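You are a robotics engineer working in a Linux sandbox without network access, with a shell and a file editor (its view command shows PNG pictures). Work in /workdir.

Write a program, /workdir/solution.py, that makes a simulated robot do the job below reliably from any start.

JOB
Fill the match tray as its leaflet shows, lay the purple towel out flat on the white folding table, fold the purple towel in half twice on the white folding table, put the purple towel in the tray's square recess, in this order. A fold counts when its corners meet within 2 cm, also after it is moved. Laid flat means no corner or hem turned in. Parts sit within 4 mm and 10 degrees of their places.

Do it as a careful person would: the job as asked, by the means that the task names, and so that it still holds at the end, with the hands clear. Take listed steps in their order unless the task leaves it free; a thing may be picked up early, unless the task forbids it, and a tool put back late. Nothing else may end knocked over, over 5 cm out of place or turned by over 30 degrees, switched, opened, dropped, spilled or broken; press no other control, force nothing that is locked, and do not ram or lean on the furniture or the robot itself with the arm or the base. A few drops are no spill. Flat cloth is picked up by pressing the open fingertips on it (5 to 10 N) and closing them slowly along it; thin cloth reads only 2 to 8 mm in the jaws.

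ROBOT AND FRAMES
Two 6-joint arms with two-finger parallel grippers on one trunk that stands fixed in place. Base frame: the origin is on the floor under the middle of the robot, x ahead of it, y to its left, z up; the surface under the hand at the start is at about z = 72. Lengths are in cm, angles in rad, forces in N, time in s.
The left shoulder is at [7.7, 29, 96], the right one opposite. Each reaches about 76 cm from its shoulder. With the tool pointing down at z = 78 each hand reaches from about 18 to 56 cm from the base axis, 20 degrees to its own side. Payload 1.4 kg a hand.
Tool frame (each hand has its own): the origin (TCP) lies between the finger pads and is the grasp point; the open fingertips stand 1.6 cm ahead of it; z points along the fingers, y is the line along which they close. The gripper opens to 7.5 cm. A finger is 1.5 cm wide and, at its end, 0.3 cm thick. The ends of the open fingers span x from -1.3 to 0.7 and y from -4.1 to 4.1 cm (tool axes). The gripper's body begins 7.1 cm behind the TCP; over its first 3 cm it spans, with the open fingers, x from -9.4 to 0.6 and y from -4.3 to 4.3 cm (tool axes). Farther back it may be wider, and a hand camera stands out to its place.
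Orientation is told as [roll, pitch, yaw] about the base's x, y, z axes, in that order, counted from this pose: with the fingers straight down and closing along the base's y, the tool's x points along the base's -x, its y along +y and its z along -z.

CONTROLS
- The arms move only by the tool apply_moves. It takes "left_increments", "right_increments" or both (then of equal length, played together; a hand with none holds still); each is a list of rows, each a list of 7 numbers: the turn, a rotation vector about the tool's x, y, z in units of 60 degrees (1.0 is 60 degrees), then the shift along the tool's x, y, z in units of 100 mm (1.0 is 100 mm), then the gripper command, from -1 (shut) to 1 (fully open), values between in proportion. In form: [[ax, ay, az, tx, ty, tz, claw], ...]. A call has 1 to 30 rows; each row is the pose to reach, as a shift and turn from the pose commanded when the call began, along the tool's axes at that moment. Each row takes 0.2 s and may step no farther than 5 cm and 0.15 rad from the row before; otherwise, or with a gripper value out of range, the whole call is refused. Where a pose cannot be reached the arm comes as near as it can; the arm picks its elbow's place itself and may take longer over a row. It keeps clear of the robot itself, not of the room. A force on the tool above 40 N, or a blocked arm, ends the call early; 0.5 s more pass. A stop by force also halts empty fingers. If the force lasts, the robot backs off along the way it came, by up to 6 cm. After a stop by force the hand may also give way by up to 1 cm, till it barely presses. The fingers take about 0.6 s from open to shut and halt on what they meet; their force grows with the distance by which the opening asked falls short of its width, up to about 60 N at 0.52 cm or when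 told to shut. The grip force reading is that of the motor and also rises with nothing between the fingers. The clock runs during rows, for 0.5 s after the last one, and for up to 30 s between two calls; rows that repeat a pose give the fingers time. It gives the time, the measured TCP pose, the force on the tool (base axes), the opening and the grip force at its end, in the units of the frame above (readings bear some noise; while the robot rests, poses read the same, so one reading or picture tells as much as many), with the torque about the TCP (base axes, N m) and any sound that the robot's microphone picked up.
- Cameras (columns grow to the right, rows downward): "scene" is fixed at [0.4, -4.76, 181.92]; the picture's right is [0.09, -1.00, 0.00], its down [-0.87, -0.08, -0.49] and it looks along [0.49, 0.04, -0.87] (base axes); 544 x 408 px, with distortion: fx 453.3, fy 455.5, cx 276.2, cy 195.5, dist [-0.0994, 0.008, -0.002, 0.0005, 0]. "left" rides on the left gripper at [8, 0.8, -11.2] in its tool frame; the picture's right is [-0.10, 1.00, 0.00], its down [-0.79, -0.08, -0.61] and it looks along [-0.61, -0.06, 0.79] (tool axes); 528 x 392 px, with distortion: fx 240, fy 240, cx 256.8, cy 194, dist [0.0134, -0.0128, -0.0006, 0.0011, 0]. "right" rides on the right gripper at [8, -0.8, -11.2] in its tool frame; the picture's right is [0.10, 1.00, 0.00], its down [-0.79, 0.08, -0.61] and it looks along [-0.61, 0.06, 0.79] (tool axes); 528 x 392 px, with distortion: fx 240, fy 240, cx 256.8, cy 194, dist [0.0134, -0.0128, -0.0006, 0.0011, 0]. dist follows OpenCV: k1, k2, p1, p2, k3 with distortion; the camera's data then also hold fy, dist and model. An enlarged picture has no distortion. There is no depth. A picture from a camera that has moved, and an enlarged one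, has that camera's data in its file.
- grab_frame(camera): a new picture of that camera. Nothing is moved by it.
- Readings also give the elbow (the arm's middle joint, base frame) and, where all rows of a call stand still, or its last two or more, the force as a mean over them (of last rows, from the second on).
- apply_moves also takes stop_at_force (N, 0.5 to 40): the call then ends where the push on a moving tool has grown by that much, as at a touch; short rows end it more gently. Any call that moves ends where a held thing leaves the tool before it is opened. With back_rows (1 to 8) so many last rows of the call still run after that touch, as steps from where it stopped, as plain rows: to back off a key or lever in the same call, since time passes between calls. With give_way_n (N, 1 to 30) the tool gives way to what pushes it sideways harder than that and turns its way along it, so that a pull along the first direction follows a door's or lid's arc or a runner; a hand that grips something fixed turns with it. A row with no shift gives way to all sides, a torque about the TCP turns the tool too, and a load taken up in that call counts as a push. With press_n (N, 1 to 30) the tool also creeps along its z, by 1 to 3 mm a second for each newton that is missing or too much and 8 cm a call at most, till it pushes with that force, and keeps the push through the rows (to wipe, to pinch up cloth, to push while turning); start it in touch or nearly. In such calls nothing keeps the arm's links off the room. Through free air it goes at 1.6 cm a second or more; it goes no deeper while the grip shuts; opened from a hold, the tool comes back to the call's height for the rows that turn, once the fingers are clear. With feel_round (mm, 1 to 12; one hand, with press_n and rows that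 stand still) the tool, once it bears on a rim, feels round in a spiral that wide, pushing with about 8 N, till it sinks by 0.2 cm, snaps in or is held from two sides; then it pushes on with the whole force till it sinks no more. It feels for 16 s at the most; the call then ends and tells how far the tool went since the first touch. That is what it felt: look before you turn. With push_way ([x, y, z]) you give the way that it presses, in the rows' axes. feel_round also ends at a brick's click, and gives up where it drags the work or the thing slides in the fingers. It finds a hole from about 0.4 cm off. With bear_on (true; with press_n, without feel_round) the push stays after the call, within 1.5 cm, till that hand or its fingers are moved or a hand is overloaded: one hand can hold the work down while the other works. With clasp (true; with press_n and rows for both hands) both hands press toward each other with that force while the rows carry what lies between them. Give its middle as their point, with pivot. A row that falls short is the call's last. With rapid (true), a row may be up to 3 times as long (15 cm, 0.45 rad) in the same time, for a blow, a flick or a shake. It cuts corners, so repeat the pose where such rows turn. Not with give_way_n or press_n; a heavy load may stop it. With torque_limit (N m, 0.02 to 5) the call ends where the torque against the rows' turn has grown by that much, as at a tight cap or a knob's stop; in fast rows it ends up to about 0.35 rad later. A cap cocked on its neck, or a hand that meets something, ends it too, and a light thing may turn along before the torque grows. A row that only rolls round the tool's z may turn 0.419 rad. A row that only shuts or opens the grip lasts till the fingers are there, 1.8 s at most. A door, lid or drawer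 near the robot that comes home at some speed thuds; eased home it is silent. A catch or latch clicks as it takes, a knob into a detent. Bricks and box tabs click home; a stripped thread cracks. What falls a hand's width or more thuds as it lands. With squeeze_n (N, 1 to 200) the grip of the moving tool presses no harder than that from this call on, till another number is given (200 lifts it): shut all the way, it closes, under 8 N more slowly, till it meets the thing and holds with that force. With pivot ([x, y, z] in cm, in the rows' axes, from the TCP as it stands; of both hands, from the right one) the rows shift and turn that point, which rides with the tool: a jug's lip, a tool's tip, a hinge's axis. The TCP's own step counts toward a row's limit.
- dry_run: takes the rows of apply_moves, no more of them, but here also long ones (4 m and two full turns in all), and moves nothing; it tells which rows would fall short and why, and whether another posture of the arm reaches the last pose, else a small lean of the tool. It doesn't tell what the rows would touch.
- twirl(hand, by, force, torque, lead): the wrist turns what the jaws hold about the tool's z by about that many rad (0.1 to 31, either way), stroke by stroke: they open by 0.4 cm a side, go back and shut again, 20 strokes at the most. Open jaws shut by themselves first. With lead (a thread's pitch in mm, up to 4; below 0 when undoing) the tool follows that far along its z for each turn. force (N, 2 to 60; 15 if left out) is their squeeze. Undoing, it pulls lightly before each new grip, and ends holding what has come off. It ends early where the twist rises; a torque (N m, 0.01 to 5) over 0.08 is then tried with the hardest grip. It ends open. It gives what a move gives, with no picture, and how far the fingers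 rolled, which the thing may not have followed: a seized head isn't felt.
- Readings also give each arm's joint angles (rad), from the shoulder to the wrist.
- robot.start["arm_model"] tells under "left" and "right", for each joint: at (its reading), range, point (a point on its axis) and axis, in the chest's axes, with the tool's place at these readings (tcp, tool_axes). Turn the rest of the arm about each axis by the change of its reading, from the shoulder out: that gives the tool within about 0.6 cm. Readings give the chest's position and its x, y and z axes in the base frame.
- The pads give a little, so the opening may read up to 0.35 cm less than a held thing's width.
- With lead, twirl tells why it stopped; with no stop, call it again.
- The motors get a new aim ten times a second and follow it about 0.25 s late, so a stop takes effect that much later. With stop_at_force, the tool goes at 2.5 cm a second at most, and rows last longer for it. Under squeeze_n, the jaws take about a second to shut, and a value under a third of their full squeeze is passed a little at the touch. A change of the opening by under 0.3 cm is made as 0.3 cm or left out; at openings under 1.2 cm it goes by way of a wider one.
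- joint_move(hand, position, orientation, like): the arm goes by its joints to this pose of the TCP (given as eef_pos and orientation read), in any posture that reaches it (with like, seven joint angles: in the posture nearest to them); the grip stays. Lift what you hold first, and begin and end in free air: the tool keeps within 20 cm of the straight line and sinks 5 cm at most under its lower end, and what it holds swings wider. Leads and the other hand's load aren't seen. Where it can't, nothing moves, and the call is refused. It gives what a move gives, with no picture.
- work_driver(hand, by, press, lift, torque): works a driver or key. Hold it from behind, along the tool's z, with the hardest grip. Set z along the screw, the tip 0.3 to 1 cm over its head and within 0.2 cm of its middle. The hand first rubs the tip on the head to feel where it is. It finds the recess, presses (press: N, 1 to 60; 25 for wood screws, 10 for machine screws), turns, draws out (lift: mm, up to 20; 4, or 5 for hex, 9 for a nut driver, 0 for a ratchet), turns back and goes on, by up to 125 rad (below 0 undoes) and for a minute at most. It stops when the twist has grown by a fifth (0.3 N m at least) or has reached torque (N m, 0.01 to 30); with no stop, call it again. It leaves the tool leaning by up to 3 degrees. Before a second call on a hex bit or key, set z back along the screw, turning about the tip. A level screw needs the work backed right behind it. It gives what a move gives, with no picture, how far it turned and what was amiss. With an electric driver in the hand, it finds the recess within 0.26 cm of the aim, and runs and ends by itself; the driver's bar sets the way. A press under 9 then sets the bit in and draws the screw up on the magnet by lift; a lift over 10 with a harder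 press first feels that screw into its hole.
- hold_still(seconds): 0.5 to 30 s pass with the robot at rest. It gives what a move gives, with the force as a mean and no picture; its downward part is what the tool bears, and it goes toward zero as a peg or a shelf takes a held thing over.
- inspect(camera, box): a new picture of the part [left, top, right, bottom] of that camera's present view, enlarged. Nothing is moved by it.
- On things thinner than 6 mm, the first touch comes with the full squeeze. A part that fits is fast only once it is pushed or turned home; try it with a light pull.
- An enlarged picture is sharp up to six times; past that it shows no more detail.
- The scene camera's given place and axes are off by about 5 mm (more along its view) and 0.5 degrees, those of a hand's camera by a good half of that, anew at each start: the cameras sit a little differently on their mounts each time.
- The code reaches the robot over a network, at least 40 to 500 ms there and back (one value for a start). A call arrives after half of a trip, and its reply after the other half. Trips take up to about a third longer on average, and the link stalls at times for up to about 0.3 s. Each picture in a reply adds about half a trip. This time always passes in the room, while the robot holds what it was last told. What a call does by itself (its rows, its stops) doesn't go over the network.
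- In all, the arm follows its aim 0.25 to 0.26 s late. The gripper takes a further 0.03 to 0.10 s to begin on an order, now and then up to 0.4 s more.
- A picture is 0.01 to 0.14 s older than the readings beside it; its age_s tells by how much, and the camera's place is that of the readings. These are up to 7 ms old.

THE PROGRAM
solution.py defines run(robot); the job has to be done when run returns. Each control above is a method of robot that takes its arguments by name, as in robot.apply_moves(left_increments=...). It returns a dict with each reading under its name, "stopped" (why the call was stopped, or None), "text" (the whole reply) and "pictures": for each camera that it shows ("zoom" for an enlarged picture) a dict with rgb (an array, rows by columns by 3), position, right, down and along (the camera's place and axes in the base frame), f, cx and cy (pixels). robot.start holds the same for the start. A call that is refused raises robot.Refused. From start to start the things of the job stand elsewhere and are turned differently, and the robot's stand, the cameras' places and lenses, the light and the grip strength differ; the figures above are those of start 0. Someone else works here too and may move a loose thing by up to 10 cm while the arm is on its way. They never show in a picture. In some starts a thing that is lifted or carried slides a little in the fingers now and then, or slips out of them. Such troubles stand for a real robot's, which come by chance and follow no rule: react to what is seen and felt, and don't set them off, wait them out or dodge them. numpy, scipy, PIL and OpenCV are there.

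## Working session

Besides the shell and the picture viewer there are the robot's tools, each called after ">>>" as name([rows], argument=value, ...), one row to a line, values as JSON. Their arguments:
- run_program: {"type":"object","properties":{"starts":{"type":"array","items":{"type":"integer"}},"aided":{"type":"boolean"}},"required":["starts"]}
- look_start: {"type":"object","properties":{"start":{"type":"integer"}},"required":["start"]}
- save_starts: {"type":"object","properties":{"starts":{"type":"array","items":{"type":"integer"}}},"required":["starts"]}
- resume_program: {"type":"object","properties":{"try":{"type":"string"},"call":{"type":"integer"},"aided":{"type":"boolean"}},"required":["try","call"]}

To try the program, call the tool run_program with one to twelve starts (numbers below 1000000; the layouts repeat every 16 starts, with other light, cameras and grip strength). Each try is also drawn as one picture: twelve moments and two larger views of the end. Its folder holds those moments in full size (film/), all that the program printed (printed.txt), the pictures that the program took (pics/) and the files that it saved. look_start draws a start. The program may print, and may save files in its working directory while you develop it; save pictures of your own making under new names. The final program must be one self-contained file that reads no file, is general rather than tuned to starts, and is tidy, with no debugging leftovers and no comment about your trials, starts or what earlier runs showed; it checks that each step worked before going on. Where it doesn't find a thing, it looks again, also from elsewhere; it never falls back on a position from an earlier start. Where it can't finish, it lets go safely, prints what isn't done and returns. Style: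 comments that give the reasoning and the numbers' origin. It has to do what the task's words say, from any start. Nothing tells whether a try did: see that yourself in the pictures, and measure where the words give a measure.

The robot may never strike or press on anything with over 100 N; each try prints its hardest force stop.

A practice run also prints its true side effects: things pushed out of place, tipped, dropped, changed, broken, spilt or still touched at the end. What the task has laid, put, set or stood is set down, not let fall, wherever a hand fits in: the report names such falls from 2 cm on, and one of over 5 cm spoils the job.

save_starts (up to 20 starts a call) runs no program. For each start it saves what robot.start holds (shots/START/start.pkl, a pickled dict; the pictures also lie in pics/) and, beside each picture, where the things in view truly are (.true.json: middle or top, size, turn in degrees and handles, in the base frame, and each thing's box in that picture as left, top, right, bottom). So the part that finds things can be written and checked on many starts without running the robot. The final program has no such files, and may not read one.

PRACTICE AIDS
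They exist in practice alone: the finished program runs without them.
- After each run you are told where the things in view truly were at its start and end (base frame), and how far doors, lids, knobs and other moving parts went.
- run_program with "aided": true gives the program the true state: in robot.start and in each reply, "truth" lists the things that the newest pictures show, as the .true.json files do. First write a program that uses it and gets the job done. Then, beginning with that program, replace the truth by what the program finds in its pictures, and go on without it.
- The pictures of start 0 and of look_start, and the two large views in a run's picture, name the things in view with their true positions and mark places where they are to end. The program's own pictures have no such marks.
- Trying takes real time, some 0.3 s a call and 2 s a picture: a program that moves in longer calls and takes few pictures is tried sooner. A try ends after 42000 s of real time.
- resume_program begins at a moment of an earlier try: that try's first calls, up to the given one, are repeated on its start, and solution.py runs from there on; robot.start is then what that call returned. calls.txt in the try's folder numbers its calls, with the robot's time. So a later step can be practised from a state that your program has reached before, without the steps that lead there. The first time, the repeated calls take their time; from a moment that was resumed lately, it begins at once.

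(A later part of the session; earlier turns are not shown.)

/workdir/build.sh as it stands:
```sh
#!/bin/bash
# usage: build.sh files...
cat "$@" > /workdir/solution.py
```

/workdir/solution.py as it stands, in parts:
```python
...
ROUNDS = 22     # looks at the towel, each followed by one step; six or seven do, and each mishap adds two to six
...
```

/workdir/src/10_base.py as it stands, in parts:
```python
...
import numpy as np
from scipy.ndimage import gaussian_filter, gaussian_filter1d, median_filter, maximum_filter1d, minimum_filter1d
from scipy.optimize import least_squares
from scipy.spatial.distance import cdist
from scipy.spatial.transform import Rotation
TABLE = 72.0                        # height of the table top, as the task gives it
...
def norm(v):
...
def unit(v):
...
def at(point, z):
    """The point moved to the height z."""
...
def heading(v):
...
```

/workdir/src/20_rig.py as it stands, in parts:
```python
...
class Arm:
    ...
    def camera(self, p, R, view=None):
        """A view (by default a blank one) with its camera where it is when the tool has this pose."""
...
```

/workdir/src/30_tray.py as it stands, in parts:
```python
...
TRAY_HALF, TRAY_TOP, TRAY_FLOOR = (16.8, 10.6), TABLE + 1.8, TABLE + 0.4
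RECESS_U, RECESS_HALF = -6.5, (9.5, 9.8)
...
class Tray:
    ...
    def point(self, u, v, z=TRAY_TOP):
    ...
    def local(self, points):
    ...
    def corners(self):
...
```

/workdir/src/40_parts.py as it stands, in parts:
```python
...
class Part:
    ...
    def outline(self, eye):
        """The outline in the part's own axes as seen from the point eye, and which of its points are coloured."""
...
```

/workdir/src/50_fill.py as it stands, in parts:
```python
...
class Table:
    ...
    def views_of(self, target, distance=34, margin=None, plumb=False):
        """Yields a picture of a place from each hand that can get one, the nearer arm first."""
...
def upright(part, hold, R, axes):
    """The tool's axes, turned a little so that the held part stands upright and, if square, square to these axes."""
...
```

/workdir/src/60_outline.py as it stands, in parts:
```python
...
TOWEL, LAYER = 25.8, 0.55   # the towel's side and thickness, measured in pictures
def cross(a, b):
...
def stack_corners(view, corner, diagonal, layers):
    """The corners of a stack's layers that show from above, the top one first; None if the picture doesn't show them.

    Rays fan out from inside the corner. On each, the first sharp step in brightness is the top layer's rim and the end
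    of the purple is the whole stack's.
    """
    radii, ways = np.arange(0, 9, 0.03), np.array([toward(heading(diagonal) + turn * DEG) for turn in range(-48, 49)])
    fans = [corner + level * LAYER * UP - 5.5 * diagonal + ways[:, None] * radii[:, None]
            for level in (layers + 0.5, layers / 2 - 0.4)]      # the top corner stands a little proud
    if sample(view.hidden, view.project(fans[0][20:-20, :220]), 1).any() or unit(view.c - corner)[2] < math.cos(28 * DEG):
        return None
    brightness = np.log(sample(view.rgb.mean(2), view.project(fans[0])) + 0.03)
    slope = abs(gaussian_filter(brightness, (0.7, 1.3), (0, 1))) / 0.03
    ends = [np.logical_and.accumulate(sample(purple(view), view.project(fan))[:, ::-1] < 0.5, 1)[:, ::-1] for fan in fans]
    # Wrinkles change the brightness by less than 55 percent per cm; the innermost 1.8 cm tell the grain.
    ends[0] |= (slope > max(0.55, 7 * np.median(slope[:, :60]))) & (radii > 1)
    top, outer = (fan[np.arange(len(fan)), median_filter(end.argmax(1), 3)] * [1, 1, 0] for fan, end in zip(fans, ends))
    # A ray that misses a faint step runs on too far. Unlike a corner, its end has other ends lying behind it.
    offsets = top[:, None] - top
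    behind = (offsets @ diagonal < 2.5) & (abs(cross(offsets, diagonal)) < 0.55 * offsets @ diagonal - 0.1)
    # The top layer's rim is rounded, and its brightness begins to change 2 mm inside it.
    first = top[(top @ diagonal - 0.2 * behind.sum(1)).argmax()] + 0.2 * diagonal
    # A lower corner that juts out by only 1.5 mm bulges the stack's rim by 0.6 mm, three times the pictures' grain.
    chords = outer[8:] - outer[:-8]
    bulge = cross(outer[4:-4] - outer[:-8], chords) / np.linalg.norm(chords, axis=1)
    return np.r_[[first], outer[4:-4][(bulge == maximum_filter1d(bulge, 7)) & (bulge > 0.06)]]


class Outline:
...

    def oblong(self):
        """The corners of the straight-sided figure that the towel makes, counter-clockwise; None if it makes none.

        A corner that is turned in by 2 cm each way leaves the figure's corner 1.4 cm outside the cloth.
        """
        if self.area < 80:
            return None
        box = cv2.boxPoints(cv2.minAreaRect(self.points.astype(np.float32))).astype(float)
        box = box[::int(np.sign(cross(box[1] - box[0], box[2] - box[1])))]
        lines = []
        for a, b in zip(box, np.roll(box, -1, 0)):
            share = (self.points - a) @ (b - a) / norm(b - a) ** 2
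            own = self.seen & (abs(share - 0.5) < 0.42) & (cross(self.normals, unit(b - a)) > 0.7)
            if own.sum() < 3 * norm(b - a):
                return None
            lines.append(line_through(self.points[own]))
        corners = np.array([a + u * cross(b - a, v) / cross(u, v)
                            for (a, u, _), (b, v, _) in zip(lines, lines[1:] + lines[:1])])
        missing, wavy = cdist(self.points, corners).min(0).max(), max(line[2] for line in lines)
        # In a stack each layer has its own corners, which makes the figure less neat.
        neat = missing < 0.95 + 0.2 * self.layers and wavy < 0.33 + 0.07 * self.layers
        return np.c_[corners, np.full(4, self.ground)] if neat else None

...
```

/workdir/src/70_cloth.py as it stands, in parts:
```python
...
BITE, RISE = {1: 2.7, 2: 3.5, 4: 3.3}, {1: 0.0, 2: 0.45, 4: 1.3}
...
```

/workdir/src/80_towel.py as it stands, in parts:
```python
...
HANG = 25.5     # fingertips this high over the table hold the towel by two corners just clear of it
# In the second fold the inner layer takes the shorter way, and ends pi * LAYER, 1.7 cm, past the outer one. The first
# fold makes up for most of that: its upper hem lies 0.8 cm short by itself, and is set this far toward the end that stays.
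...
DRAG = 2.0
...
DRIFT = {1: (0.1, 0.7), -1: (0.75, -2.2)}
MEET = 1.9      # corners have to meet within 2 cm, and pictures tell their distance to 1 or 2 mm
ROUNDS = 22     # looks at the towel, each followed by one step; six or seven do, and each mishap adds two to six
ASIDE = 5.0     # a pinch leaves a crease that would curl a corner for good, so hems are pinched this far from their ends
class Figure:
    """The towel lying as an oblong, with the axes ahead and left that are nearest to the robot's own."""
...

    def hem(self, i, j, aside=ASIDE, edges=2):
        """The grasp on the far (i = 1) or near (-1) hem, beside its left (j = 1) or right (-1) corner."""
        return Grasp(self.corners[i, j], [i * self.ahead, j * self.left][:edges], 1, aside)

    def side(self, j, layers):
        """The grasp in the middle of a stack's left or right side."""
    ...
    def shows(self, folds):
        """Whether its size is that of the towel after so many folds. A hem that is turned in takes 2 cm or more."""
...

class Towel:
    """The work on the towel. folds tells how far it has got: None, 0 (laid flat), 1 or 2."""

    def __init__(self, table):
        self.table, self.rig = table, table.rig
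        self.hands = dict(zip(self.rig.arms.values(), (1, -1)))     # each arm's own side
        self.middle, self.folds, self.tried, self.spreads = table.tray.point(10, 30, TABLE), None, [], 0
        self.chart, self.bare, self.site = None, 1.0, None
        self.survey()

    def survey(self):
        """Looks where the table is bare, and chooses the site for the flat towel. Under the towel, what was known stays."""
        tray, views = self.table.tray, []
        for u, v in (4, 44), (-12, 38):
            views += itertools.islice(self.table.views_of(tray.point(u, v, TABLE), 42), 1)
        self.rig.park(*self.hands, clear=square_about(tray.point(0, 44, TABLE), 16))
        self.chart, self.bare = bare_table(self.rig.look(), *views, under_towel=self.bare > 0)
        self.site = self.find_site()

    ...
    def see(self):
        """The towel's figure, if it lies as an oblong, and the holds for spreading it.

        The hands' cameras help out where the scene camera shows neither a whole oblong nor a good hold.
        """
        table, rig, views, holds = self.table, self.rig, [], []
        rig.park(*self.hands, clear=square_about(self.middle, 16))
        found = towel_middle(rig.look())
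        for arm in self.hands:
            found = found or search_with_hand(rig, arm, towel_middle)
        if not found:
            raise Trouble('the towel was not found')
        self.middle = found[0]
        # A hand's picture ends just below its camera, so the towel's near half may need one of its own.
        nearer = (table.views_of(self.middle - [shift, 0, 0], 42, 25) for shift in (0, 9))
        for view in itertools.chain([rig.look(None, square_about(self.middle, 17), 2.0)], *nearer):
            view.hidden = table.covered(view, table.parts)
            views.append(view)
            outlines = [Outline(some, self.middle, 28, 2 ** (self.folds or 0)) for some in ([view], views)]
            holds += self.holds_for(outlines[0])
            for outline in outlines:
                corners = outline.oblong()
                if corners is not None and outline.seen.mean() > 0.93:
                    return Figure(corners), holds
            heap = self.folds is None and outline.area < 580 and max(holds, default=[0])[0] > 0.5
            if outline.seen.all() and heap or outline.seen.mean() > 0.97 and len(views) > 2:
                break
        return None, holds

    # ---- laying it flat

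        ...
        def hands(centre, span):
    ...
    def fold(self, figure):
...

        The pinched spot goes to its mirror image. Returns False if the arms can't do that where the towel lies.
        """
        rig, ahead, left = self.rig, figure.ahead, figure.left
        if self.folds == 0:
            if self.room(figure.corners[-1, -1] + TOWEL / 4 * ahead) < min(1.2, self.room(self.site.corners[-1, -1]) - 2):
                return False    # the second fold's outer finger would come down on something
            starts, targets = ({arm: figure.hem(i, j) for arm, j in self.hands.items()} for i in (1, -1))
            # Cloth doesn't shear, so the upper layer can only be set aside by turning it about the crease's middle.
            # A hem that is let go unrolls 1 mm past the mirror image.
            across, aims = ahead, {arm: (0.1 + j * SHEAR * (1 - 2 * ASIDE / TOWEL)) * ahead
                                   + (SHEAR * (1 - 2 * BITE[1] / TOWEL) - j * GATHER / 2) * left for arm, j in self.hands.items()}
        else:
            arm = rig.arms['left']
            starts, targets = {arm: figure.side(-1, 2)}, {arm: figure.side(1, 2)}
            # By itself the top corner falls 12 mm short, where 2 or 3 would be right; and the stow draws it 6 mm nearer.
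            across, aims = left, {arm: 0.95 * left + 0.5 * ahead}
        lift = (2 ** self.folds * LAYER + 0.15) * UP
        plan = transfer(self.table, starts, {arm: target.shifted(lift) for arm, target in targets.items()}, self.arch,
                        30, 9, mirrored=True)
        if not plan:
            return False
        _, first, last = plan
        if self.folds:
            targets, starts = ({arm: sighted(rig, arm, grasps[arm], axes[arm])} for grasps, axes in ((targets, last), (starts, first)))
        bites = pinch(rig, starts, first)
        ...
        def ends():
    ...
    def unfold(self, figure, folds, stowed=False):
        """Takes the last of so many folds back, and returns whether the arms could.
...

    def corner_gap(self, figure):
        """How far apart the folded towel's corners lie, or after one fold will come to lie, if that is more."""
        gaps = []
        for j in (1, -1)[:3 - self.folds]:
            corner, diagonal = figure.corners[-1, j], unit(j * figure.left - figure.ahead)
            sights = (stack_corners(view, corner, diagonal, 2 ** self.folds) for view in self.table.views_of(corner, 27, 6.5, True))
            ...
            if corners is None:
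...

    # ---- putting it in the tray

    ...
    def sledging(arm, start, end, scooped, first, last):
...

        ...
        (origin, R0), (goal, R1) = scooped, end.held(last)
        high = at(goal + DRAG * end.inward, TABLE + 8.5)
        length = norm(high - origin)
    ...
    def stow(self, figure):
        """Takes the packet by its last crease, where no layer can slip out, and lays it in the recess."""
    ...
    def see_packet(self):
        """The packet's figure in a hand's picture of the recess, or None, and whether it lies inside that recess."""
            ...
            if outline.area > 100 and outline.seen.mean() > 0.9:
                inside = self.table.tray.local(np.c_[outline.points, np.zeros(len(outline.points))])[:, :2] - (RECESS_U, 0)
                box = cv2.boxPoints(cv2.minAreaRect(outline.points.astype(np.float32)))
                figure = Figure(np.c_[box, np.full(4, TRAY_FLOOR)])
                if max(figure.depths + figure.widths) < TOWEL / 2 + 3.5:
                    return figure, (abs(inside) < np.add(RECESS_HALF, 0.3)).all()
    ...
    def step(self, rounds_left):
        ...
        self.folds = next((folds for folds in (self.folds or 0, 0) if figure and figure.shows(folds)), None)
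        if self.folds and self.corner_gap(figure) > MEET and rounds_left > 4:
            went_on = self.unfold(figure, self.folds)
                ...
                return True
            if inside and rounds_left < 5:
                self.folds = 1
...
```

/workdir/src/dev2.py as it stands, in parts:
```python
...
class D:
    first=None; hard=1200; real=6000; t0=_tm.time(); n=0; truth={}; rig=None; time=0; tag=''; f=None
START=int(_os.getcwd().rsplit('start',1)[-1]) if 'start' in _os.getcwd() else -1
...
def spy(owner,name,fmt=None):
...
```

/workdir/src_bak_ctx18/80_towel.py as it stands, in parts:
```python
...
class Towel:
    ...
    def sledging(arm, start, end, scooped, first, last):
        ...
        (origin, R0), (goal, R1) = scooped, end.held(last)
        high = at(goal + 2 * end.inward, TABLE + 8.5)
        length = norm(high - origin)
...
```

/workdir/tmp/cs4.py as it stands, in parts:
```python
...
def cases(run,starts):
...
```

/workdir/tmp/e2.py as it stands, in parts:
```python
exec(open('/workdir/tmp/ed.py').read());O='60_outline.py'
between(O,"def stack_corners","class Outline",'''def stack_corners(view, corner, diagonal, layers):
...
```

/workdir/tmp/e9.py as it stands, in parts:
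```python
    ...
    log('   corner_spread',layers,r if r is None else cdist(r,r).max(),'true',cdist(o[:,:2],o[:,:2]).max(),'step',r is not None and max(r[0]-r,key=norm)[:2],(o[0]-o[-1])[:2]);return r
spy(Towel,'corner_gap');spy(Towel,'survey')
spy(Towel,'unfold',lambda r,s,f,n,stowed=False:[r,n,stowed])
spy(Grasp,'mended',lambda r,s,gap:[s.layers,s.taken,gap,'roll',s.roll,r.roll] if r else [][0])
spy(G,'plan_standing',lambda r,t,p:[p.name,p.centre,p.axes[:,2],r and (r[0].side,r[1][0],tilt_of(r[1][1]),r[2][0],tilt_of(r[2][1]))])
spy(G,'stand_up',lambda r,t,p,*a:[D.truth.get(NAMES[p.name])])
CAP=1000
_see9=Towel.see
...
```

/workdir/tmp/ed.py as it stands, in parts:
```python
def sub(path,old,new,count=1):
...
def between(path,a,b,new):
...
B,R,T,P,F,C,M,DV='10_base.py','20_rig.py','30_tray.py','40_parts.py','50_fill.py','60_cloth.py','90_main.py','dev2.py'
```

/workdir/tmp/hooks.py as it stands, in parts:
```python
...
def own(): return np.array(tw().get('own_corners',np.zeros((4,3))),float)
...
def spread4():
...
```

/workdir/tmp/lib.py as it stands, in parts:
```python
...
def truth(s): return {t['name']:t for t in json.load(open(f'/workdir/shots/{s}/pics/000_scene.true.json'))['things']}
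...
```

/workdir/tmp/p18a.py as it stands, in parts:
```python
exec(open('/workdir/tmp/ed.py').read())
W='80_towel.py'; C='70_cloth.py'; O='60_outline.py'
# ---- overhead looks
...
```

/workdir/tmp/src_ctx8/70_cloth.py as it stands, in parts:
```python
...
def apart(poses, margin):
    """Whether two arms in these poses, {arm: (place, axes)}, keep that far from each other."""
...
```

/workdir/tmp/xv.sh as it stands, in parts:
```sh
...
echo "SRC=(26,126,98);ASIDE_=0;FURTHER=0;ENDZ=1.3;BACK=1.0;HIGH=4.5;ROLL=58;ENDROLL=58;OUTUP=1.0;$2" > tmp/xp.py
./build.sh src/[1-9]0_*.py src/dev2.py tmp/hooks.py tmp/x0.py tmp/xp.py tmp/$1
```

```bash
cd /workdir && cp -r src src_bak_ctx20 && cat > tmp/p1.py <<'EOF'
exec(open('/workdir/tmp/ed.py').read())
W='80_towel.py'; C='70_cloth.py'; O='60_outline.py'
sub(B,"from scipy.ndimage import gaussian_filter, gaussian_filter1d, median_filter, maximum_filter1d, minimum_filter1d",
      "from scipy.ndimage import gaussian_filter, gaussian_filter1d, maximum_filter1d, median_filter, minimum_filter1d")
sub(B,"from scipy.spatial.distance import cdist","from scipy.spatial.distance import cdist, pdist")
sub(O,"""    # The top layer's rim is rounded, and its brightness begins to change 2 mm inside it.
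    first = top[(top @ diagonal - 0.2 * behind.sum(1)).argmax()] + 0.2 * diagonal
""","""    first = top[(top @ diagonal - 0.2 * behind.sum(1)).argmax()] + 0.05 * diagonal      # the step begins just inside the rim
""")
sub(O,'''    def oblong(self):
''','''    def box(self):
        """The corners of the smallest rectangle round the outline, counter-clockwise."""
        box = cv2.boxPoints(cv2.minAreaRect(self.points.astype(np.float32))).astype(float)
        return np.c_[box[::1 if cross(box[1] - box[0], box[2] - box[1]) > 0 else -1], np.full(4, self.ground)]

    def oblong(self):
''')
sub(O,"""        box = cv2.boxPoints(cv2.minAreaRect(self.points.astype(np.float32))).astype(float)
        box = box[::int(np.sign(cross(box[1] - box[0], box[2] - box[1])))]
        lines = []
""","""        box, lines = self.box()[:, :2], []
""")
between(W,"# In the second fold the inner layer","ROUNDS =","""MEET = 1.9      # corners have to meet within 2 cm, and pictures tell their distance to 1 or 2 mm
""")
sub(W,'''    def hem(self, i, j, aside=ASIDE, edges=2):
''','''    def local(self, steps):
        """How far these steps go ahead and to the left."""
        return steps @ np.transpose([self.ahead, self.left])

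    def hem(self, i, j, aside=ASIDE, edges=2):
''')
sub(W,'''class Towel:
    """The work on the towel.''','''class Corners:
    """Follows the towel's corners through both folds and into the recess, since the upper layers hide the lower ones.

    From the bottom up they end as A, B, C and D. The first fold lays B on A at the left and C on D at the right, and
    the second turns C and D over onto B. Steps are (ahead, left); the creeps are means, measured by following corners.
    """

    # Relative to D, on the way to the tray: the upper layers slide toward the raised crease less than the lower ones.
    CREEP = {'A': (0.15, -0.6), 'B': (0.35, 0.15), 'C': (0.5, 0.4)}

    def __init__(self, table):
        self.table, self.lowest, self.hidden = table, [], []
        # The first fold's lead and shear, and the second fold's step, beyond the mirror image. In the second fold the
        # inner layer takes the shorter way and ends pi * LAYER, 1.7 cm, past the outer one; the shear makes up for part of it.
        self.aims, self.miss = {1: np.array([0.05, 0.45]), 2: np.array([0.3, 0.25])}, np.zeros(2)

    def sight(self, figure, j, layers):
        """The corners that show at the stack's near left (j = 1) or right (-1) end, the top one first; or None."""
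        corner, diagonal = figure.corners[-1, j], unit(j * figure.left - figure.ahead)
        sights = (stack_corners(view, corner, diagonal, layers) for view in self.table.views_of(corner, 27, 6.5, True))
        return next((corners for corners in sights if corners is not None), None)

    def after_first_fold(self, figure):
        """How far apart the corners lie, or will lie in the recess if that is more."""
        ends, self.lowest, self.miss = [self.sight(figure, j, 2) for j in (1, -1)], [], np.zeros(2)
        if any(end is None for end in ends):
            return math.inf
        left, right = (max(end[0] - end, key=norm) for end in ends)
        self.lowest = [ends[0][0] - left, ends[0][0]]
        left, right = figure.local(left), figure.local(right)
        # Lead moves both upper corners alike, and shear turns the upper hem. Both are right when 0.15 and 0.45 cm are left.
        self.miss = np.array([(left[0] + right[0]) / 2 + 0.15, (left[0] - right[0] + left[1] + right[1]) / 3.6 - 0.45])
        # These last two are means only, so they are allowed half a millimetre less.
        return max(norm(left), norm(right), norm(left + (0.25, 0.85)) + 0.05, norm(right * (0.9, -0.6) + (0.63, 1.87)) + 0.05)

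    def after_second_fold(self, figure):
        """How far apart the corners lie, or will lie in the recess if that is more."""
        seen, self.hidden, self.miss = self.sight(figure, 1, 4), [], np.zeros(2)
        if seen is None or not self.lowest:
            return math.inf
        seen, lowest = figure.local(seen - seen[0]), figure.local(self.lowest - seen[0])
        self.hidden = list(lowest + [self.CREEP['A'], self.CREEP['B']])
        upper = [seen[0], seen[seen[:, 1].argmax()] + self.CREEP['C']]      # C juts out to the left
        self.miss = np.mean(upper, 0) - np.mean(self.hidden, 0)
        return max(pdist(np.r_[seen, lowest]).max(), pdist(upper + self.hidden).max())

    def in_recess(self, figure):
        """How far apart the corners lie: those that show, and the lowest two where they are expected."""
        seen = self.sight(figure, 1, 4)
        return math.inf if seen is None else pdist([*figure.local(seen - seen[0]), *self.hidden]).max(initial=0.0)

    def learn(self, folds):
        """Half of a fold's miss is chance; the other half comes from this start's cloth and arms, and would come again."""
        self.aims[folds] -= 0.5 * np.clip(self.miss, -1.2, 1.2)


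class Towel:
    """The work on the towel.''')
sub(W,"""        self.chart, self.bare, self.site = None, 1.0, None
""","""        self.chart, self.bare, self.site, self.corners = None, 1.0, None, Corners(table)
""")
sub(W,"""        for u, v in (4, 44), (-12, 38):
            views += itertools.islice(self.table.views_of(tray.point(u, v, TABLE), 42), 1)
""","""        # Beside the tray and before the left shoulder, the parked arms hide the table from the scene camera.
        for spot in tray.point(4, 44, TABLE), tray.point(-12, 38, TABLE), np.array([36.0, 24.0, TABLE]):
            views += itertools.islice(self.table.views_of(spot, 42), 1)
""")
sub(W,"""        table, rig, views, holds = self.table, self.rig, [], []
""","""        table, rig, views, holds, figure = self.table, self.rig, [], [], None
""")
sub(W,"""                    return Figure(corners), holds
""","""                    figure = Figure(corners)
                    if not self.folds or figure.shows(self.folds):
                        return figure, holds
""")
sub(W,"""                break
        return None, holds
""","""                break
        # A crease that stands up at one end spoils a folded towel's straight sides; its corners are checked later anyway.
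        box = Figure(outline.box())
        return box if self.folds and outline.seen.mean() > 0.93 and box.shows(self.folds) else figure, holds
""")
between(W,"            # Cloth doesn't shear, so the upper layer","        lift = (2 **","""            # Cloth doesn't shear, so the upper layer can only be set aside by turning it about the crease's middle.
            lead, shear = self.corners.aims[1]
            across, aims = ahead, {arm: (lead + j * shear * (1 - 2 * ASIDE / TOWEL)) * ahead
                                   + shear * (1 - 2 * BITE[1] / TOWEL) * left for arm, j in self.hands.items()}
        else:
            arm = rig.arms['left']
            starts, targets = {arm: figure.side(-1, 2)}, {arm: figure.side(1, 2)}
            across, aims = left, {arm: self.corners.aims[2] @ [ahead, left]}
""")
between(W,"    def corner_gap(self","    # ---- putting it in the tray","")
sub(W,"high = at(goal + DRAG * end.inward, TABLE + 8.5)","high = at(goal + 2 * end.inward, TABLE + 8.5)")
sub(W,"""                inside = self.table.tray.local(np.c_[outline.points, np.zeros(len(outline.points))])[:, :2] - (RECESS_U, 0)
                box = cv2.boxPoints(cv2.minAreaRect(outline.points.astype(np.float32)))
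                figure = Figure(np.c_[box, np.full(4, TRAY_FLOOR)])
""","""                inside = self.table.tray.local(np.c_[outline.points, np.zeros(len(outline.points))])[:, :2] - (RECESS_U, 0)
                figure = Figure(outline.box())
""")
between(W,"        if self.folds and self.corner_gap(figure) > MEET","            if inside and rounds_left < 5","""        gap = 0.0
        if self.folds:
            gap = self.corners.after_first_fold(figure) if self.folds == 1 else self.corners.after_second_fold(figure)
            print(f'After fold {self.folds} the corners are expected to end {gap:.1f} cm apart.')
        if gap > MEET and rounds_left > 4:
            self.corners.learn(self.folds)
            went_on = self.unfold(figure, self.folds)
        elif self.folds == 2:
            self.stow(figure)
            packet, inside = self.see_packet()
            gap = self.corners.in_recess(packet) if inside else math.inf
            print(f'The corners lie {gap:.1f} cm apart in the recess.' if inside else 'The towel missed the recess.')
            if gap < MEET + 0.05:
                return True
""")
EOF
python3 tmp/p1.py && sed -n '/def step/,$p' src/80_towel.py; grep -n "self.middle = \|self.middle," src/80_towel.py
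```

```text
    def step(self, rounds_left):
        """Looks, and does the next step that the towel's shape allows; returns whether it now lies in the recess as asked.

        A fold whose corners are apart is taken back while there are rounds enough to do it again. Any other wrong shape
        is laid flat anew.
        """
        figure, holds = self.see()
        self.folds = next((folds for folds in (self.folds or 0, 0) if figure and figure.shows(folds)), None)
        gap = 0.0
        if self.folds:
            gap = self.corners.after_first_fold(figure) if self.folds == 1 else self.corners.after_second_fold(figure)
            print(f'After fold {self.folds} the corners are expected to end {gap:.1f} cm apart.')
        if gap > MEET and rounds_left > 4:
            self.corners.learn(self.folds)
            went_on = self.unfold(figure, self.folds)
        elif self.folds == 2:
            self.stow(figure)
            packet, inside = self.see_packet()
            gap = self.corners.in_recess(packet) if inside else math.inf
            print(f'The corners lie {gap:.1f} cm apart in the recess.' if inside else 'The towel missed the recess.')
            if gap < MEET + 0.05:
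                return True
            if inside and rounds_left < 5:
                self.folds = 1
                raise Trouble(f'the corners lie {gap:.1f} cm apart in the recess')
            self.folds = None
            if packet:
                self.unfold(packet, 2, stowed=True)
            return False
        elif self.folds is not None:
            went_on = self.fold(figure)
        else:
            # A doubled towel is best opened by turning its upper half back.
            went_on = figure and figure.shows(1) and self.unfold(figure, 1)
        if not went_on:
            self.folds, self.spreads = None, self.spreads + 1
            # Something may have been moved onto the site.
            if self.spreads % 5 == 0:
                self.survey()
            self.spread(holds)
        return False

    def work(self):
        for rounds_left in reversed(range(ROUNDS)):
            try:
                if self.step(rounds_left):
                    return
            except (Mishap, self.rig.robot.Refused):
                self.put_down()
        raise Trouble('the towel would not ' + ('lie flat' if self.folds is None else 'stay folded'))
15:        self.middle = corners.mean(0)
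109:        self.middle, self.folds, self.tried, self.spreads = table.tray.point(10, 30, TABLE), None, [], 0
147:        rig.park(*self.hands, clear=square_about(self.middle, 16))
153:        self.middle = found[0]
156:        for view in itertools.chain([rig.look(None, square_about(self.middle, 17), 2.0)], *nearer):
159:            outlines = [Outline(some, self.middle, 28, 2 ** (self.folds or 0)) for some in ([view], views)]
294:        self.middle = self.site.middle
398:                self.folds, self.middle = folds - 1, site.middle
465:        self.middle = table.tray.point(RECESS_U, 0, TRAY_FLOOR)
469:        for view in self.table.views_of(self.middle, 30, 13):
470:            outline = Outline([self.table.measure_tray(view) or view], self.middle, 16, 4)
```

```bash
cd /workdir && cat tmp/a10.py; cat tmp/a2.py | head -40; ls tmp/*.pkl 2>/dev/null
```

```text
exec(open('/workdir/tmp/cs4.py').read().split("if __name__")[0])
C=list(cases(46,(148,149,150,152,154,157,158,159,160)));E=[]
for c in C:
    s,v,k,oo,aim,d,meas=c;r=stack_corners(v,aim,d,k)
    if k==2:
        st=max(r[0]-r,key=norm)[:2];tr=(oo[0]-oo[1])[:2];print(s,v.n,'L' if d[1]>0 else 'R',len(r),st,tr,'err',st-tr,'%.2f %.2f'%(cdist(r,r).max(),norm(tr)));E.append([d[1]>0,*(st-tr)])
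E=np.array(E)
for k in(0,1): print(k,E[E[:,0]==k,1:].mean(0),E[E[:,0]==k,1:].std(0))
sheet([tile(*c) for c in C if c[2]==2],6,270)
sheet([tile(*c) for c in C if c[2]==4],5,320,'/workdir/tmp/b.png')
exec(open('/workdir/tmp/lib.py').read())
def rebuild(r,s,n):
    v=load(r,s,n);rig=rig_of(s%16)
    for k,a in rig.arms.items():
        for q,x in v.arms[k].items(): setattr(a,q,x)
    T=v.truth;t=T['wooden match tray'];tray=Tray(*t['centre'][:2],(t['yaw']+90)*DEG);table=Table(rig,tray)
    for p in table.parts:
        if NAMES[p.name] in T: p.centre,p.axes=np.array(T[NAMES[p.name]]['centre']),rot([0,0,T[NAMES[p.name]].get('yaw',0)*DEG])
    return v,rig,table
if __name__=='__main__':
    v,rig,table=rebuild(46,156,22)
    print([(p.name,p.centre) for p in table.parts],table.tray.centre,table.tray.yaw/DEG)
    y=table.parts[2];arm=rig.arms['right']
    print(y.seat(table.tray))
    for a in rig.arms.values():
        print(a.side,[(round(c,2),t,round(hand_yaw(R)/DEG)) for c,t,R in stances(table,a,y,y.seat(table.tray),table.tray.axes,True)][:8],len(stances(table,a,y,y.centre,y.axes)))
    seat=y.seat(table.tray)
    for cost,tilt,R in attitudes(y,seat,table.tray.axes,False):
        p,hover=hand_for(y,seat,R),hover_for(y,R);slack=min(arm.slack(p,R),arm.slack(p+hover,R))
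        if slack>.04 and tilt in(8,22):
            body=p+gripper_points(arm,6.8)@R.T
            print(tilt,round(hand_yaw(R)/DEG),round(slack,2),round(table.clearance(body,y,False),2),round(table.clearance(np.r_[body+hover/2,body+hover],y),2))
tmp/c1_a.pkl
tmp/c1_b.pkl
tmp/c4_a.pkl
tmp/c4_b.pkl
tmp/c5.pkl
tmp/cal.pkl
tmp/cal2.pkl
tmp/fits.pkl
```

```bash
cd /workdir && cat tmp/cs4.py; cat tmp/lib.py | head -60; timeout 500 python3 tmp/a10.py
```

```text
exec(open('/workdir/tmp/lib.py').read())
import re
def cases(run,starts):
    for s in starts:
        for l in open(rundir(run,s)+'/dev.txt'):
            m=re.search(r'p(\d+)\]    corner_spread (\d) ([\d.]+) true',l)
            if not m: continue
            v=load(run,s,int(m[1])-1);k=int(m[2]);t=v.truth['purple towel'];o=np.array(t['own_corners'])
            z=72.4 if t['centre'][1]<-8 and k==4 and o[:,1].mean()<-5 else 72.
            aim=v.on_plane(np.array(v.rgb.shape[1::-1])/2,z)
            oo=o[np.argsort(np.linalg.norm((o-aim)[:,:2],axis=1))[:k]];oo=oo[np.argsort(-oo[:,2])]
            d=unit((oo.mean(0)-t['centre'])*[1,1,0])
            if k==2:
                e=unit((o.mean(0)-t['centre'])*[1,1,0]);d=unit(e+unit((oo.mean(0)-o.mean(0))*[1,1,0]))
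            yield s,v,k,oo,aim,d,float(m[3])
def tile(s,v,k,oo,aim,d,meas,c=None):
    c=stack_corners(v,aim,d,k) if c is None else c
    im=show(v,label=f'{s}/{v.n} {meas:.2f} {cdist(oo[:,:2],oo[:,:2]).max():.2f}');dots(im,v.project(oo),(0,255,0),3)
    if c is not None: dots(im,v.project(np.c_[c[:1,:2],[aim[2]+(k+.5)*LAYER]]),(0,0,255),3);dots(im,v.project(np.c_[c[1:,:2],[aim[2]+(k/2-.4)*LAYER]*(len(c)-1)]),(255,0,0),3)
    p=v.project(oo.mean(0)).astype(int);h=int(3.4*v.scale(oo.mean(0)));im=cv2.copyMakeBorder(im,400,400,400,400,0);lab=im[400:430,400:720].copy()
    im=cv2.resize(im[400+p[1]-h:400+p[1]+h,400+p[0]-h*4//3:400+p[0]+h*4//3],(400,300));im[:30,:320]=lab;return im
if __name__=='__main__':
    C=list(cases(46,(148,149,150,152,154,157,158,159,160)))
    sheet([tile(*c) for c in C if c[2]==2 and c[5][1]>0],4,400)
    sheet([tile(*c) for c in C if c[2]==4],4,400,'/workdir/tmp/b.png')
    for c in C:
        if c[2]==4 or c[5][1]>0: print(c[0],c[1].n,c[1].cam,c[2],'view',((c[1].c-c[4])/(c[1].c-c[4])[2])[:2],'z',c[3][:,2]-72)
import glob,pickle,json,time,sys
for f in sorted(glob.glob('/workdir/src/[1-8]0_*.py')): exec(compile(open(f).read(),f,'exec'))
np.set_printoptions(precision=2,suppress=True,linewidth=190)
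def truth(s): return {t['name']:t for t in json.load(open(f'/workdir/shots/{s}/pics/000_scene.true.json'))['things']}
class Fake:
    def __init__(s,start): s.start=start
def rig_of(s): return Rig(Fake(pickle.load(open(f'/workdir/shots/{s}/start.pkl','rb'))))
def u8(v): return np.clip(v.rgb[:,:,::-1]*220,0,255).astype('u1').copy()
def sheet(ims,n,w=None,out='/workdir/tmp/a.png'):
    w=w or min(544,1632//n);h=w*3//4
    ims=[cv2.resize(i,(w,h),interpolation=cv2.INTER_AREA) for i in ims]
    while len(ims)%n: ims.append(ims[0]*0)
    cv2.imwrite(out,np.vstack([np.hstack(ims[i:i+n]) for i in range(0,len(ims),n)]))
NAMES={'white ball':'white match ball','red ball':'red match ball','yellow ball':'yellow match ball','blue chalk':'blue match chalk','green chalk':'green match chalk','timer':'sand shot timer','pick':'capped tip pick','shaper':'round tip shaper'}
def rundir(r,s): return '/workdir/runs/%03d_start%d'%(r,s)
def load(r,s,n):
    d=pickle.load(open(rundir(r,s)+'/v/%03d.pkl'%n,'rb'));v=View.__new__(View);v.__dict__=d
    v.rgb=cv2.imdecode(d['png'],1).astype('f4')/d['white'];v.hidden=cv2.imdecode(d['hid'],0)
    v.smooth=cv2.GaussianBlur(v.rgb,(0,0),.7);v.hsv=cv2.cvtColor(v.smooth,cv2.COLOR_RGB2HSV);v.n=n
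    return v
def views(r,s): return (load(r,s,n) for n in range(len(glob.glob(rundir(r,s)+'/v/*.pkl'))))
def show(v,hid=False,label=None):
    im=u8(v)
    if hid: cv2.drawContours(im,cv2.findContours(v.hidden,cv2.RETR_LIST,cv2.CHAIN_APPROX_SIMPLE)[0],-1,(255,255,0),1)
    cv2.putText(im,label or f'{v.n} {v.tag}',(4,22),0,.8,(0,255,255),2);return im
def dots(im,px,col=(0,255,0),r=1):
    for p in np.reshape(px,(-1,2)):
        if np.isfinite(p).all() and abs(p).max()<5000: cv2.circle(im,(int(round(p[0])),int(round(p[1]))),r,col,-1)
    return im
148 80 L 3 [0.28 0.44] [0.3 0.4] err [-0.02  0.04] 0.71 0.50
148 81 R 3 [-1.5   1.25] [-1.5  1.3] err [ 0.   -0.05] 1.96 1.98
148 96 L 3 [0.4  0.83] [0.3 0.8] err [0.1  0.03] 0.92 0.85
148 97 R 3 [-1.41  1.6 ] [-1.3  1.6] err [-0.11  0.  ] 2.14 2.06
148 112 L 3 [0.54 0.49] [0.6 0.6] err [-0.06 -0.11] 0.92 0.85
148 113 R 3 [-0.27  1.05] [-0.3  1.1] err [ 0.03 -0.05] 1.27 1.14
149 84 L 2 [0.1  0.05] [0.2 0. ] err [-0.1   0.05] 0.11 0.20
149 85 R 2 [0.07 1.01] [0.2 0.9] err [-0.13  0.11] 1.01 0.92
150 95 L 2 [-0.64 -2.7 ] [ 0.2 -2. ] err [-0.84 -0.7 ] 2.77 2.01
150 96 R 3 [0.08 1.4 ] [0.1 1.4] err [-0.02  0.  ] 1.59 1.40
152 82 L 2 [0.1  0.04] [-0.2  0. ] err [0.3  0.04] 0.11 0.20
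152 83 R 3 [-0.6   1.37] [-0.5  1.4] err [-0.1  -0.03] 1.59 1.49
154 75 L 3 [0.73 0.02] [0.9 0.1] err [-0.17 -0.08] 0.79 0.91
154 76 R 3 [0.09 0.77] [0.2 0.8] err [-0.11 -0.03] 0.96 0.82
157 74 L 2 [0.11 0.02] [0.  0.1] err [ 0.11 -0.08] 0.11 0.10
157 75 R 3 [ 0.59 -0.38] [-0.5  0.9] err [ 1.09 -1.28] 1.07 1.03
158 86 L 3 [1.54 0.36] [1.6 0.3] err [-0.06  0.06] 1.77 1.63
158 87 R 3 [-0.49  0.79] [-0.4  0.8] err [-0.09 -0.01] 1.03 0.89
158 108 L 3 [1.9  0.13] [2.  0.1] err [-0.1   0.03] 2.09 2.00
158 109 R 3 [-0.28  1.51] [-0.3  1.6] err [ 0.02 -0.09] 1.73 1.63
159 81 L 3 [-0.54 -0.53] [0.8 0.6] err [-1.34 -1.13] 1.06 1.00
159 82 R 3 [-0.54  1.43] [-0.6  1.4] err [0.06 0.03] 1.73 1.52
159 97 L 3 [0.85 0.93] [0.8 0.9] err [0.05 0.03] 1.35 1.20
159 98 R 3 [-0.72  0.86] [-0.8  0.9] err [ 0.08 -0.04] 1.14 1.20
159 113 L 3 [0.35 0.59] [0.3 0.6] err [ 0.05 -0.01] 0.88 0.67
159 114 R 3 [-0.77  0.81] [-0.8  0.8] err [0.03 0.01] 1.22 1.13
159 129 L 2 [0.15 0.04] [-0.4  0. ] err [0.55 0.04] 0.15 0.40
159 130 R 3 [-1.35  0.59] [-1.4  0.5] err [0.05 0.09] 1.59 1.49
160 109 L 2 [ 0.49 -0.13] [ 0.4 -0.2] err [0.09 0.07] 0.50 0.45
160 110 R 3 [-1.    2.66] [-0.9  2.6] err [-0.1   0.06] 2.97 2.75
160 127 L 2 [ 0.03 -0.03] [-0.2  0.3] err [ 0.23 -0.33] 0.04 0.36
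160 128 R 3 [-0.64  0.93] [-0.7  1. ] err [ 0.06 -0.07] 1.13 1.22
0 [ 0.05 -0.08] [0.28 0.31]
1 [-0.08 -0.13] [0.43 0.32]
```

```bash
cd /workdir && cat runs/045_start146/printed.txt; python3 - <<'EOF'
exec(open('/workdir/tmp/lib.py').read())
for k,t in truth(2).items(): print(k,{a:b for a,b in t.items() if a in('centre','size','yaw','top','middle')})
EOF
ls runs/045_start146; cat tmp/mock.py | head -60
```

```text
Stopped, because the yellow ball is not in its place. Not done: fill the tray, lay the towel flat, fold it in half, fold it in half again, put it in the recess.
red match ball {'centre': [33.2, 10.6, 75.8], 'size': [6.2, 6.2, 6.2], 'yaw': -45.0}
yellow match ball {'centre': [38.9, 16.3, 75.8], 'size': [6.2, 6.2, 6.2], 'yaw': -45.0}
white match ball {'centre': [33.3, 37.3, 75.1], 'size': [6.2, 6.2, 6.2], 'yaw': -119.0}
blue match chalk {'centre': [45.8, 9.8, 73.3], 'size': [2.4, 2.4, 2.7], 'yaw': -73.0}
green match chalk {'centre': [19.3, 22.5, 73.3], 'size': [2.4, 2.4, 2.7], 'yaw': 170.0}
sand shot timer {'centre': [30.6, 18.7, 74.5], 'size': [2.4, 2.4, 5.0], 'yaw': -133.0}
capped tip pick {'centre': [42.7, 6.7, 74.1], 'size': [1.6, 1.6, 4.2], 'yaw': -29.0}
round tip shaper {'centre': [52.3, 25.2, 73.5], 'size': [2.8, 2.8, 3.0], 'yaw': 132.0}
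purple towel {'centre': [56.6, 34.8, 73.8]}
white folding table {'top': [27.6, 55.9, 72.0], 'size': [147.0, 70.0], 'yaw': -45.0}
tray's square recess {'top': [55.1, -1.4, 72.4], 'size': [19.2, 18.6], 'yaw': -45.0}
black ball rest {'centre': [38.9, 16.3, 72.6], 'size': [6.0, 23.0, 1.2], 'yaw': -45.0}
wooden match tray {'centre': [59.7, 3.2, 72.9], 'size': [21.2, 33.6, 1.8], 'yaw': -45.0}
calls.txt
film
film.png
pics
printed.txt
solution.py
# kinematic dry run of the cloth stages on every layout: mock.py "[starts]" [noise]
exec(open('/workdir/tmp/lib.py').read())
class M: stage='';worst={}
def gap2(poses): return spacing(poses)
def gap2_old(poses):
    clouds=[]
    for arm,(p,R) in poses.items():
        j=arm.skeleton(arm.joints(p,R)[0])[0];clouds.append(np.r_[np.linspace(j[1],j[2],6),j[3:4],p+gripper_points(arm,3.0)@R.T])
    r=np.where(np.arange(len(clouds[0]))<7,5.0,0.0);return (cdist(*clouds)-r-r[:,None]).min()
def play(self,tracks,touching,options):
    n=len(next(iter(tracks.values())))
    for i in range(n):
        poses={a:a.pose[:2] for a in self.arms.values()};w=M.worst.setdefault(M.stage,[9,9,9])
        for arm,t in tracks.items():
            q,st=solve(arm.side,*t[i][:2]);p,R=arm.pose_at(q);w[0]=min(w[0],(q-LIMITS[:,0]).min(),(LIMITS[:,1]-q).min())
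            w[1]=min(w[1],M.table.clearance(p+gripper_points(arm,3.0)@R.T,None,False));poses[arm]=p,R
        if norm(np.subtract(*[x[0] for x in poses.values()]))<45: w[2]=min(w[2],gap2(poses))
    for arm,t in tracks.items():
        arm.command,arm.opening=t[-1][:2],t[-1][2];arm.read=solve(arm.side,*arm.command)[0];arm.gap=max(.9,arm.opening)
Rig.play=play;Rig.renew=lambda s,a:None;Rig.look=lambda s,*a,**k:s.scene;Arm.pushing=lambda s,p,R,f:(p,R)
def bare_table(*v,**k):
    chart=Chart((10,-70),(75,80),.5);P=np.dstack([chart.xy,chart.xy[...,0]*0+72]).reshape(-1,3);u,w,_=M.table.tray.local(P).T
    k=M.T['black ball rest'];L=(P-k['centre'])@rot([0,0,k['yaw']*DEG])
    bare=(u>-20)&(u<27)&(w>11)&(w<75)&~((abs(L[:,0])<3.5)&(abs(L[:,1])<12))&(P[:,0]>19)
    return chart,cv2.distanceTransform(np.pad(bare.reshape(chart.xy.shape[:2]),1).astype('u1'),cv2.DIST_L2,5)[1:-1,1:-1]*.5
Grasp.found_by=lambda s,*a:s;READS={1:(0,2),2:(0,2)}
Table.update_tray=lambda *a:None
def att(R): return round(hand_yaw(R)/DEG),round(math.asin(-R[2,0])/DEG)
_p=pinch;_r=release;_ps=Towel.plan_stow
def ps(s,a,f):
    r=_ps(s,a,f);M.info.append('STOW tilt %d u %.1f'%(att(r[2])[1],s.table.tray.local(r[1].rim)[0]-RECESS_U));return r
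Towel.plan_stow=ps
def pinch(rig,g,ax): M.info.append(M.stage+' '+str([att(R) for R in ax.values()]).replace(' ',''));return _p(rig,g,ax)
def release(rig,g,ax): M.info.append('>'+str([att(R) for R in ax.values()]).replace(' ',''));return _r(rig,g,ax)
def setup(s):
    rig=rig_of(s);M.T=T=truth(s);t=T['wooden match tray'];tray=Tray(*t['centre'][:2],(t['yaw']+90)*DEG)
    M.table=table=Table(rig,tray);M.worst={};M.info=[]
    for a in rig.arms.values(): a.band*=0
    for p in table.parts: p.centre,p.axes,p.seated=p.seat(tray),tray.axes,True
    M.stage='site';return Towel(table)
def obl(table,corner):
    out=[round(math.degrees(math.acos(unit(table.rig.scene.c-corner)[2])))]
    for arm in sorted(table.rig.arms.values(),key=lambda arm:norm(corner-SHOULDER[arm.side])):
        pose=table.lookout(arm,corner,27,True)
        out.append(pose and round(math.degrees(math.acos(unit(pose[0]+pose[1]@arm.eye-corner)[2]))))
    return out
if __name__=='__main__':
  rs=np.random.RandomState(1);noise=float(sys.argv[2]) if len(sys.argv)>2 else 0
  for s in eval(sys.argv[1]):
    t0=time.time();tw=setup(s);rig=tw.rig;S=tw.site;tray=tw.table.tray;out=[]
    if noise: S=Figure.upright(S.middle+np.r_[rs.randn(2)*noise,0],TOWEL/2,heading(S.ahead)+rs.randn()*3*DEG*noise)
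    try:
        for i in 1,-1:
            M.stage='spread%d'%i;tw.middle=S.middle;tw.spread([(1,0,[S.hem(i,1),S.hem(i,-1)])]);rig.park(*tw.hands)
        M.stage='fold1';tw.folds=0;out.append(tw.fold(S))
        c=S.corners;mid={j:(c[1,j]+c[-1,j])/2 for j in(1,-1)};H=Figure(np.array([c[-1,-1],mid[-1],mid[1],c[-1,1]]))
        out.append([obl(tw.table,k) for k in (c[-1,1],c[-1,-1],tray.point(RECESS_U-6.5,6.5,TRAY_FLOOR))])
        rig.park(*tw.hands);M.stage='fold2';tw.folds=1;out.append(tw.fold(H))
        Q=Figure(np.array([c[-1,1],mid[1],S.middle,(c[-1,-1]+c[-1,1])/2]));rig.park(*tw.hands);M.stage='stow';tw.stow(Q)
    except (Trouble,Mishap) as e: out.append(repr(e))
```

View /workdir/shots/2/pics/000_scene.png

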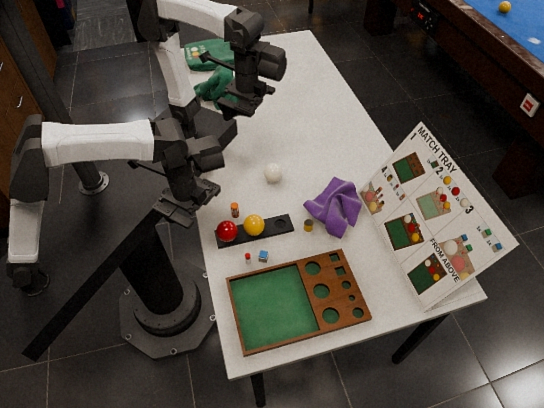

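```bash
cd /workdir && python3 - <<'EOF'
s=open('tmp/e9.py').read()
s=s.replace("spy(Towel,'corner_gap');spy(Towel,'survey')","""spy(Towel,'survey')
spy(Corners,'after_first_fold',lambda r,s,f:[r,'aims',s.aims[1],'miss',s.miss,'lowest',np.array(s.lowest)[...,:2].ravel(),'OWN',own().tolist()])
spy(Corners,'after_second_fold',lambda r,s,f:[r,'aims',s.aims[2],'miss',s.miss,'hidden',np.ravel(s.hidden),'OWN',own().tolist(),spread4()])
spy(Corners,'in_recess',lambda r,s,f:[r,'OWN',own().tolist(),spread4()])""").replace("CAP=1000","CAP=1150")
open('tmp/e9.py','w').write(s)
s=open('src/dev2.py').read().replace("hard=1200; real=6000","hard=1400; real=6500")
open('src/dev2.py','w').write(s)
EOF
./build.sh src/[1-9]0_*.py && python3 tmp/names.py; timeout 550 python3 tmp/mock.py "[0,1,3,5,7,9]" 2>&1 | cut -c1-260
```

```text
undefined set()
unused set()
0 tray [ 39.5 -29.9] 0 site [41. 15.] -8 [True, [[22, 0, None], [14, 0, 0], [16, 0, None]], True] 3s ['STOW tilt 0 u -2.9'] [0.27 2.72 9.  ]
1 tray [ 39.5 -34.9] 0 site [40.  9.] 0 [True, [[11, 0, None], [10, 0, 0], [20, 0, None]], True] 4s ['STOW tilt 0 u -2.9'] [0.26 3.05 9.  ]
3 tray [ 34.5 -19.9] 0 site [41. 25.] -8 [True, [[16, 0, None], [6, 0, 8], [12, 0, 0]], True] 3s ['STOW tilt -4 u -1.0'] [0.3  0.76 9.  ]
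5 tray [ 34.5 -34.9] 0 site [40. 10.] 0 [True, [[56, 0, None], [48, 0, 0], [38, 0, None]], True] 4s ['STOW tilt -4 u -1.0'] [0.31 0.76 9.  ]
7 tray [ 34.5 -34.9] 0 site [40. 10.] 0 [True, [[18, 0, None], [14, 0, 0], [18, 0, None]], True] 4s ['STOW tilt -4 u -1.0'] [0.32 0.76 9.  ]
9 tray [ 39.5 -29.9] 0 site [43. 17.] -16 [True, [[57, 0, None], [50, 0, 0], [38, 0, None]], True] 3s ['STOW tilt 0 u -3.0'] [0.27 3.05 9.  ]
```

```bash
cd /workdir && cat > tmp/t_corners.py <<'EOF'
# replay of the new corner bookkeeping on saved pictures of run 046
exec(open('/workdir/tmp/cs4.py').read().split("if __name__")[0])
for s in (148,149,150,152,154,157,158,160):
    C=list(cases(46,(s,)));k=Corners(None);i=0
    while i<len(C):
        def sight(f,j,n,it=iter(C[i:])):
            c=next(it);return stack_corners(c[1],c[4],c[5],n)
        k.sight=sight;c=C[i]
        f=Figure.upright(np.zeros(3),6,heading(c[5])-3*math.pi/4)
        if c[2]==2: r=k.after_first_fold(f);i+=2;print(s,c[1].n,'first %.2f'%r,'miss',k.miss)
        elif c[4][2]<72.2: r=k.after_second_fold(f);i+=1;print(s,c[1].n,'second %.2f'%r,'true now %.2f'%pdist(c[3][:,:2]).max(),'miss',k.miss,'A,B',np.ravel(k.hidden))
        else: r=k.in_recess(f);i+=1;print(s,c[1].n,'recess %.2f'%r,'true %.2f'%pdist(c[3][:,:2]).max())
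EOF
timeout 550 python3 tmp/t_corners.py
```

```text
148 80 first 1.95 miss [-0.54  0.5 ]
148 96 first 2.13 miss [-0.51  0.71]
148 112 first 1.63 miss [0.21 0.22]
148 122 second 2.46 true now 1.33 miss [-0.08  1.26] A,B [-0.19 -1.36  0.52 -0.09]
149 84 first 1.49 miss [ 0.23 -0.14]
149 93 second 2.08 true now 1.20 miss [0.41 0.59] A,B [-0.23 -0.1   0.07  0.69]
149 102 recess 1.97 true 1.75
150 95 first 2.77 miss [-0.03 -0.86]
150 104 second 3.18 true now 1.82 miss [0.17 1.64] A,B [ 0.16 -0.14  0.03 -2.15]
150 113 recess 3.21 true 2.09
152 82 first 1.49 miss [-0.14  0.15]
152 91 second 2.00 true now 1.33 miss [0.04 0.73] A,B [-0.15 -0.25  0.16  0.53]
152 100 recess 1.84 true 1.40
154 75 first 1.54 miss [0.37 0.09]
154 84 second 1.94 true now 1.25 miss [-0.23  0.8 ] A,B [-0.15 -0.71  0.72  0.33]
154 93 recess 2.14 true 2.53
157 74 first 2.41 miss [ 0.52 -0.66]
157 83 second 2.09 true now 1.33 miss [0.79 0.86] A,B [-1.03 -0.6  -0.73  0.19]
157 92 recess 2.19 true 2.10
158 86 first 2.27 miss [0.62 0.47]
158 108 first 2.54 miss [0.77 0.76]
158 117 second 2.45 true now 2.16 miss [-0.84  0.67] A,B [-0.14 -0.99  1.92  0.13]
158 126 recess 2.35 true 3.08
160 109 first 2.85 miss [-0.31  0.76]
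160 127 first 1.42 miss [-0.21 -0.01]
```

```bash
cd /workdir && ./build.sh src/[1-9]0_*.py src/dev2.py tmp/hooks.py tmp/e9.py && python3 -c "import ast;ast.parse(open('solution.py').read())" && (mkdir -p tmp/x && cd tmp/x && python3 -c "exec(open('/workdir/solution.py').read());print('loads',ROUNDS,CAP,D.real)")
```

```text
loads 22 1150 6500
```

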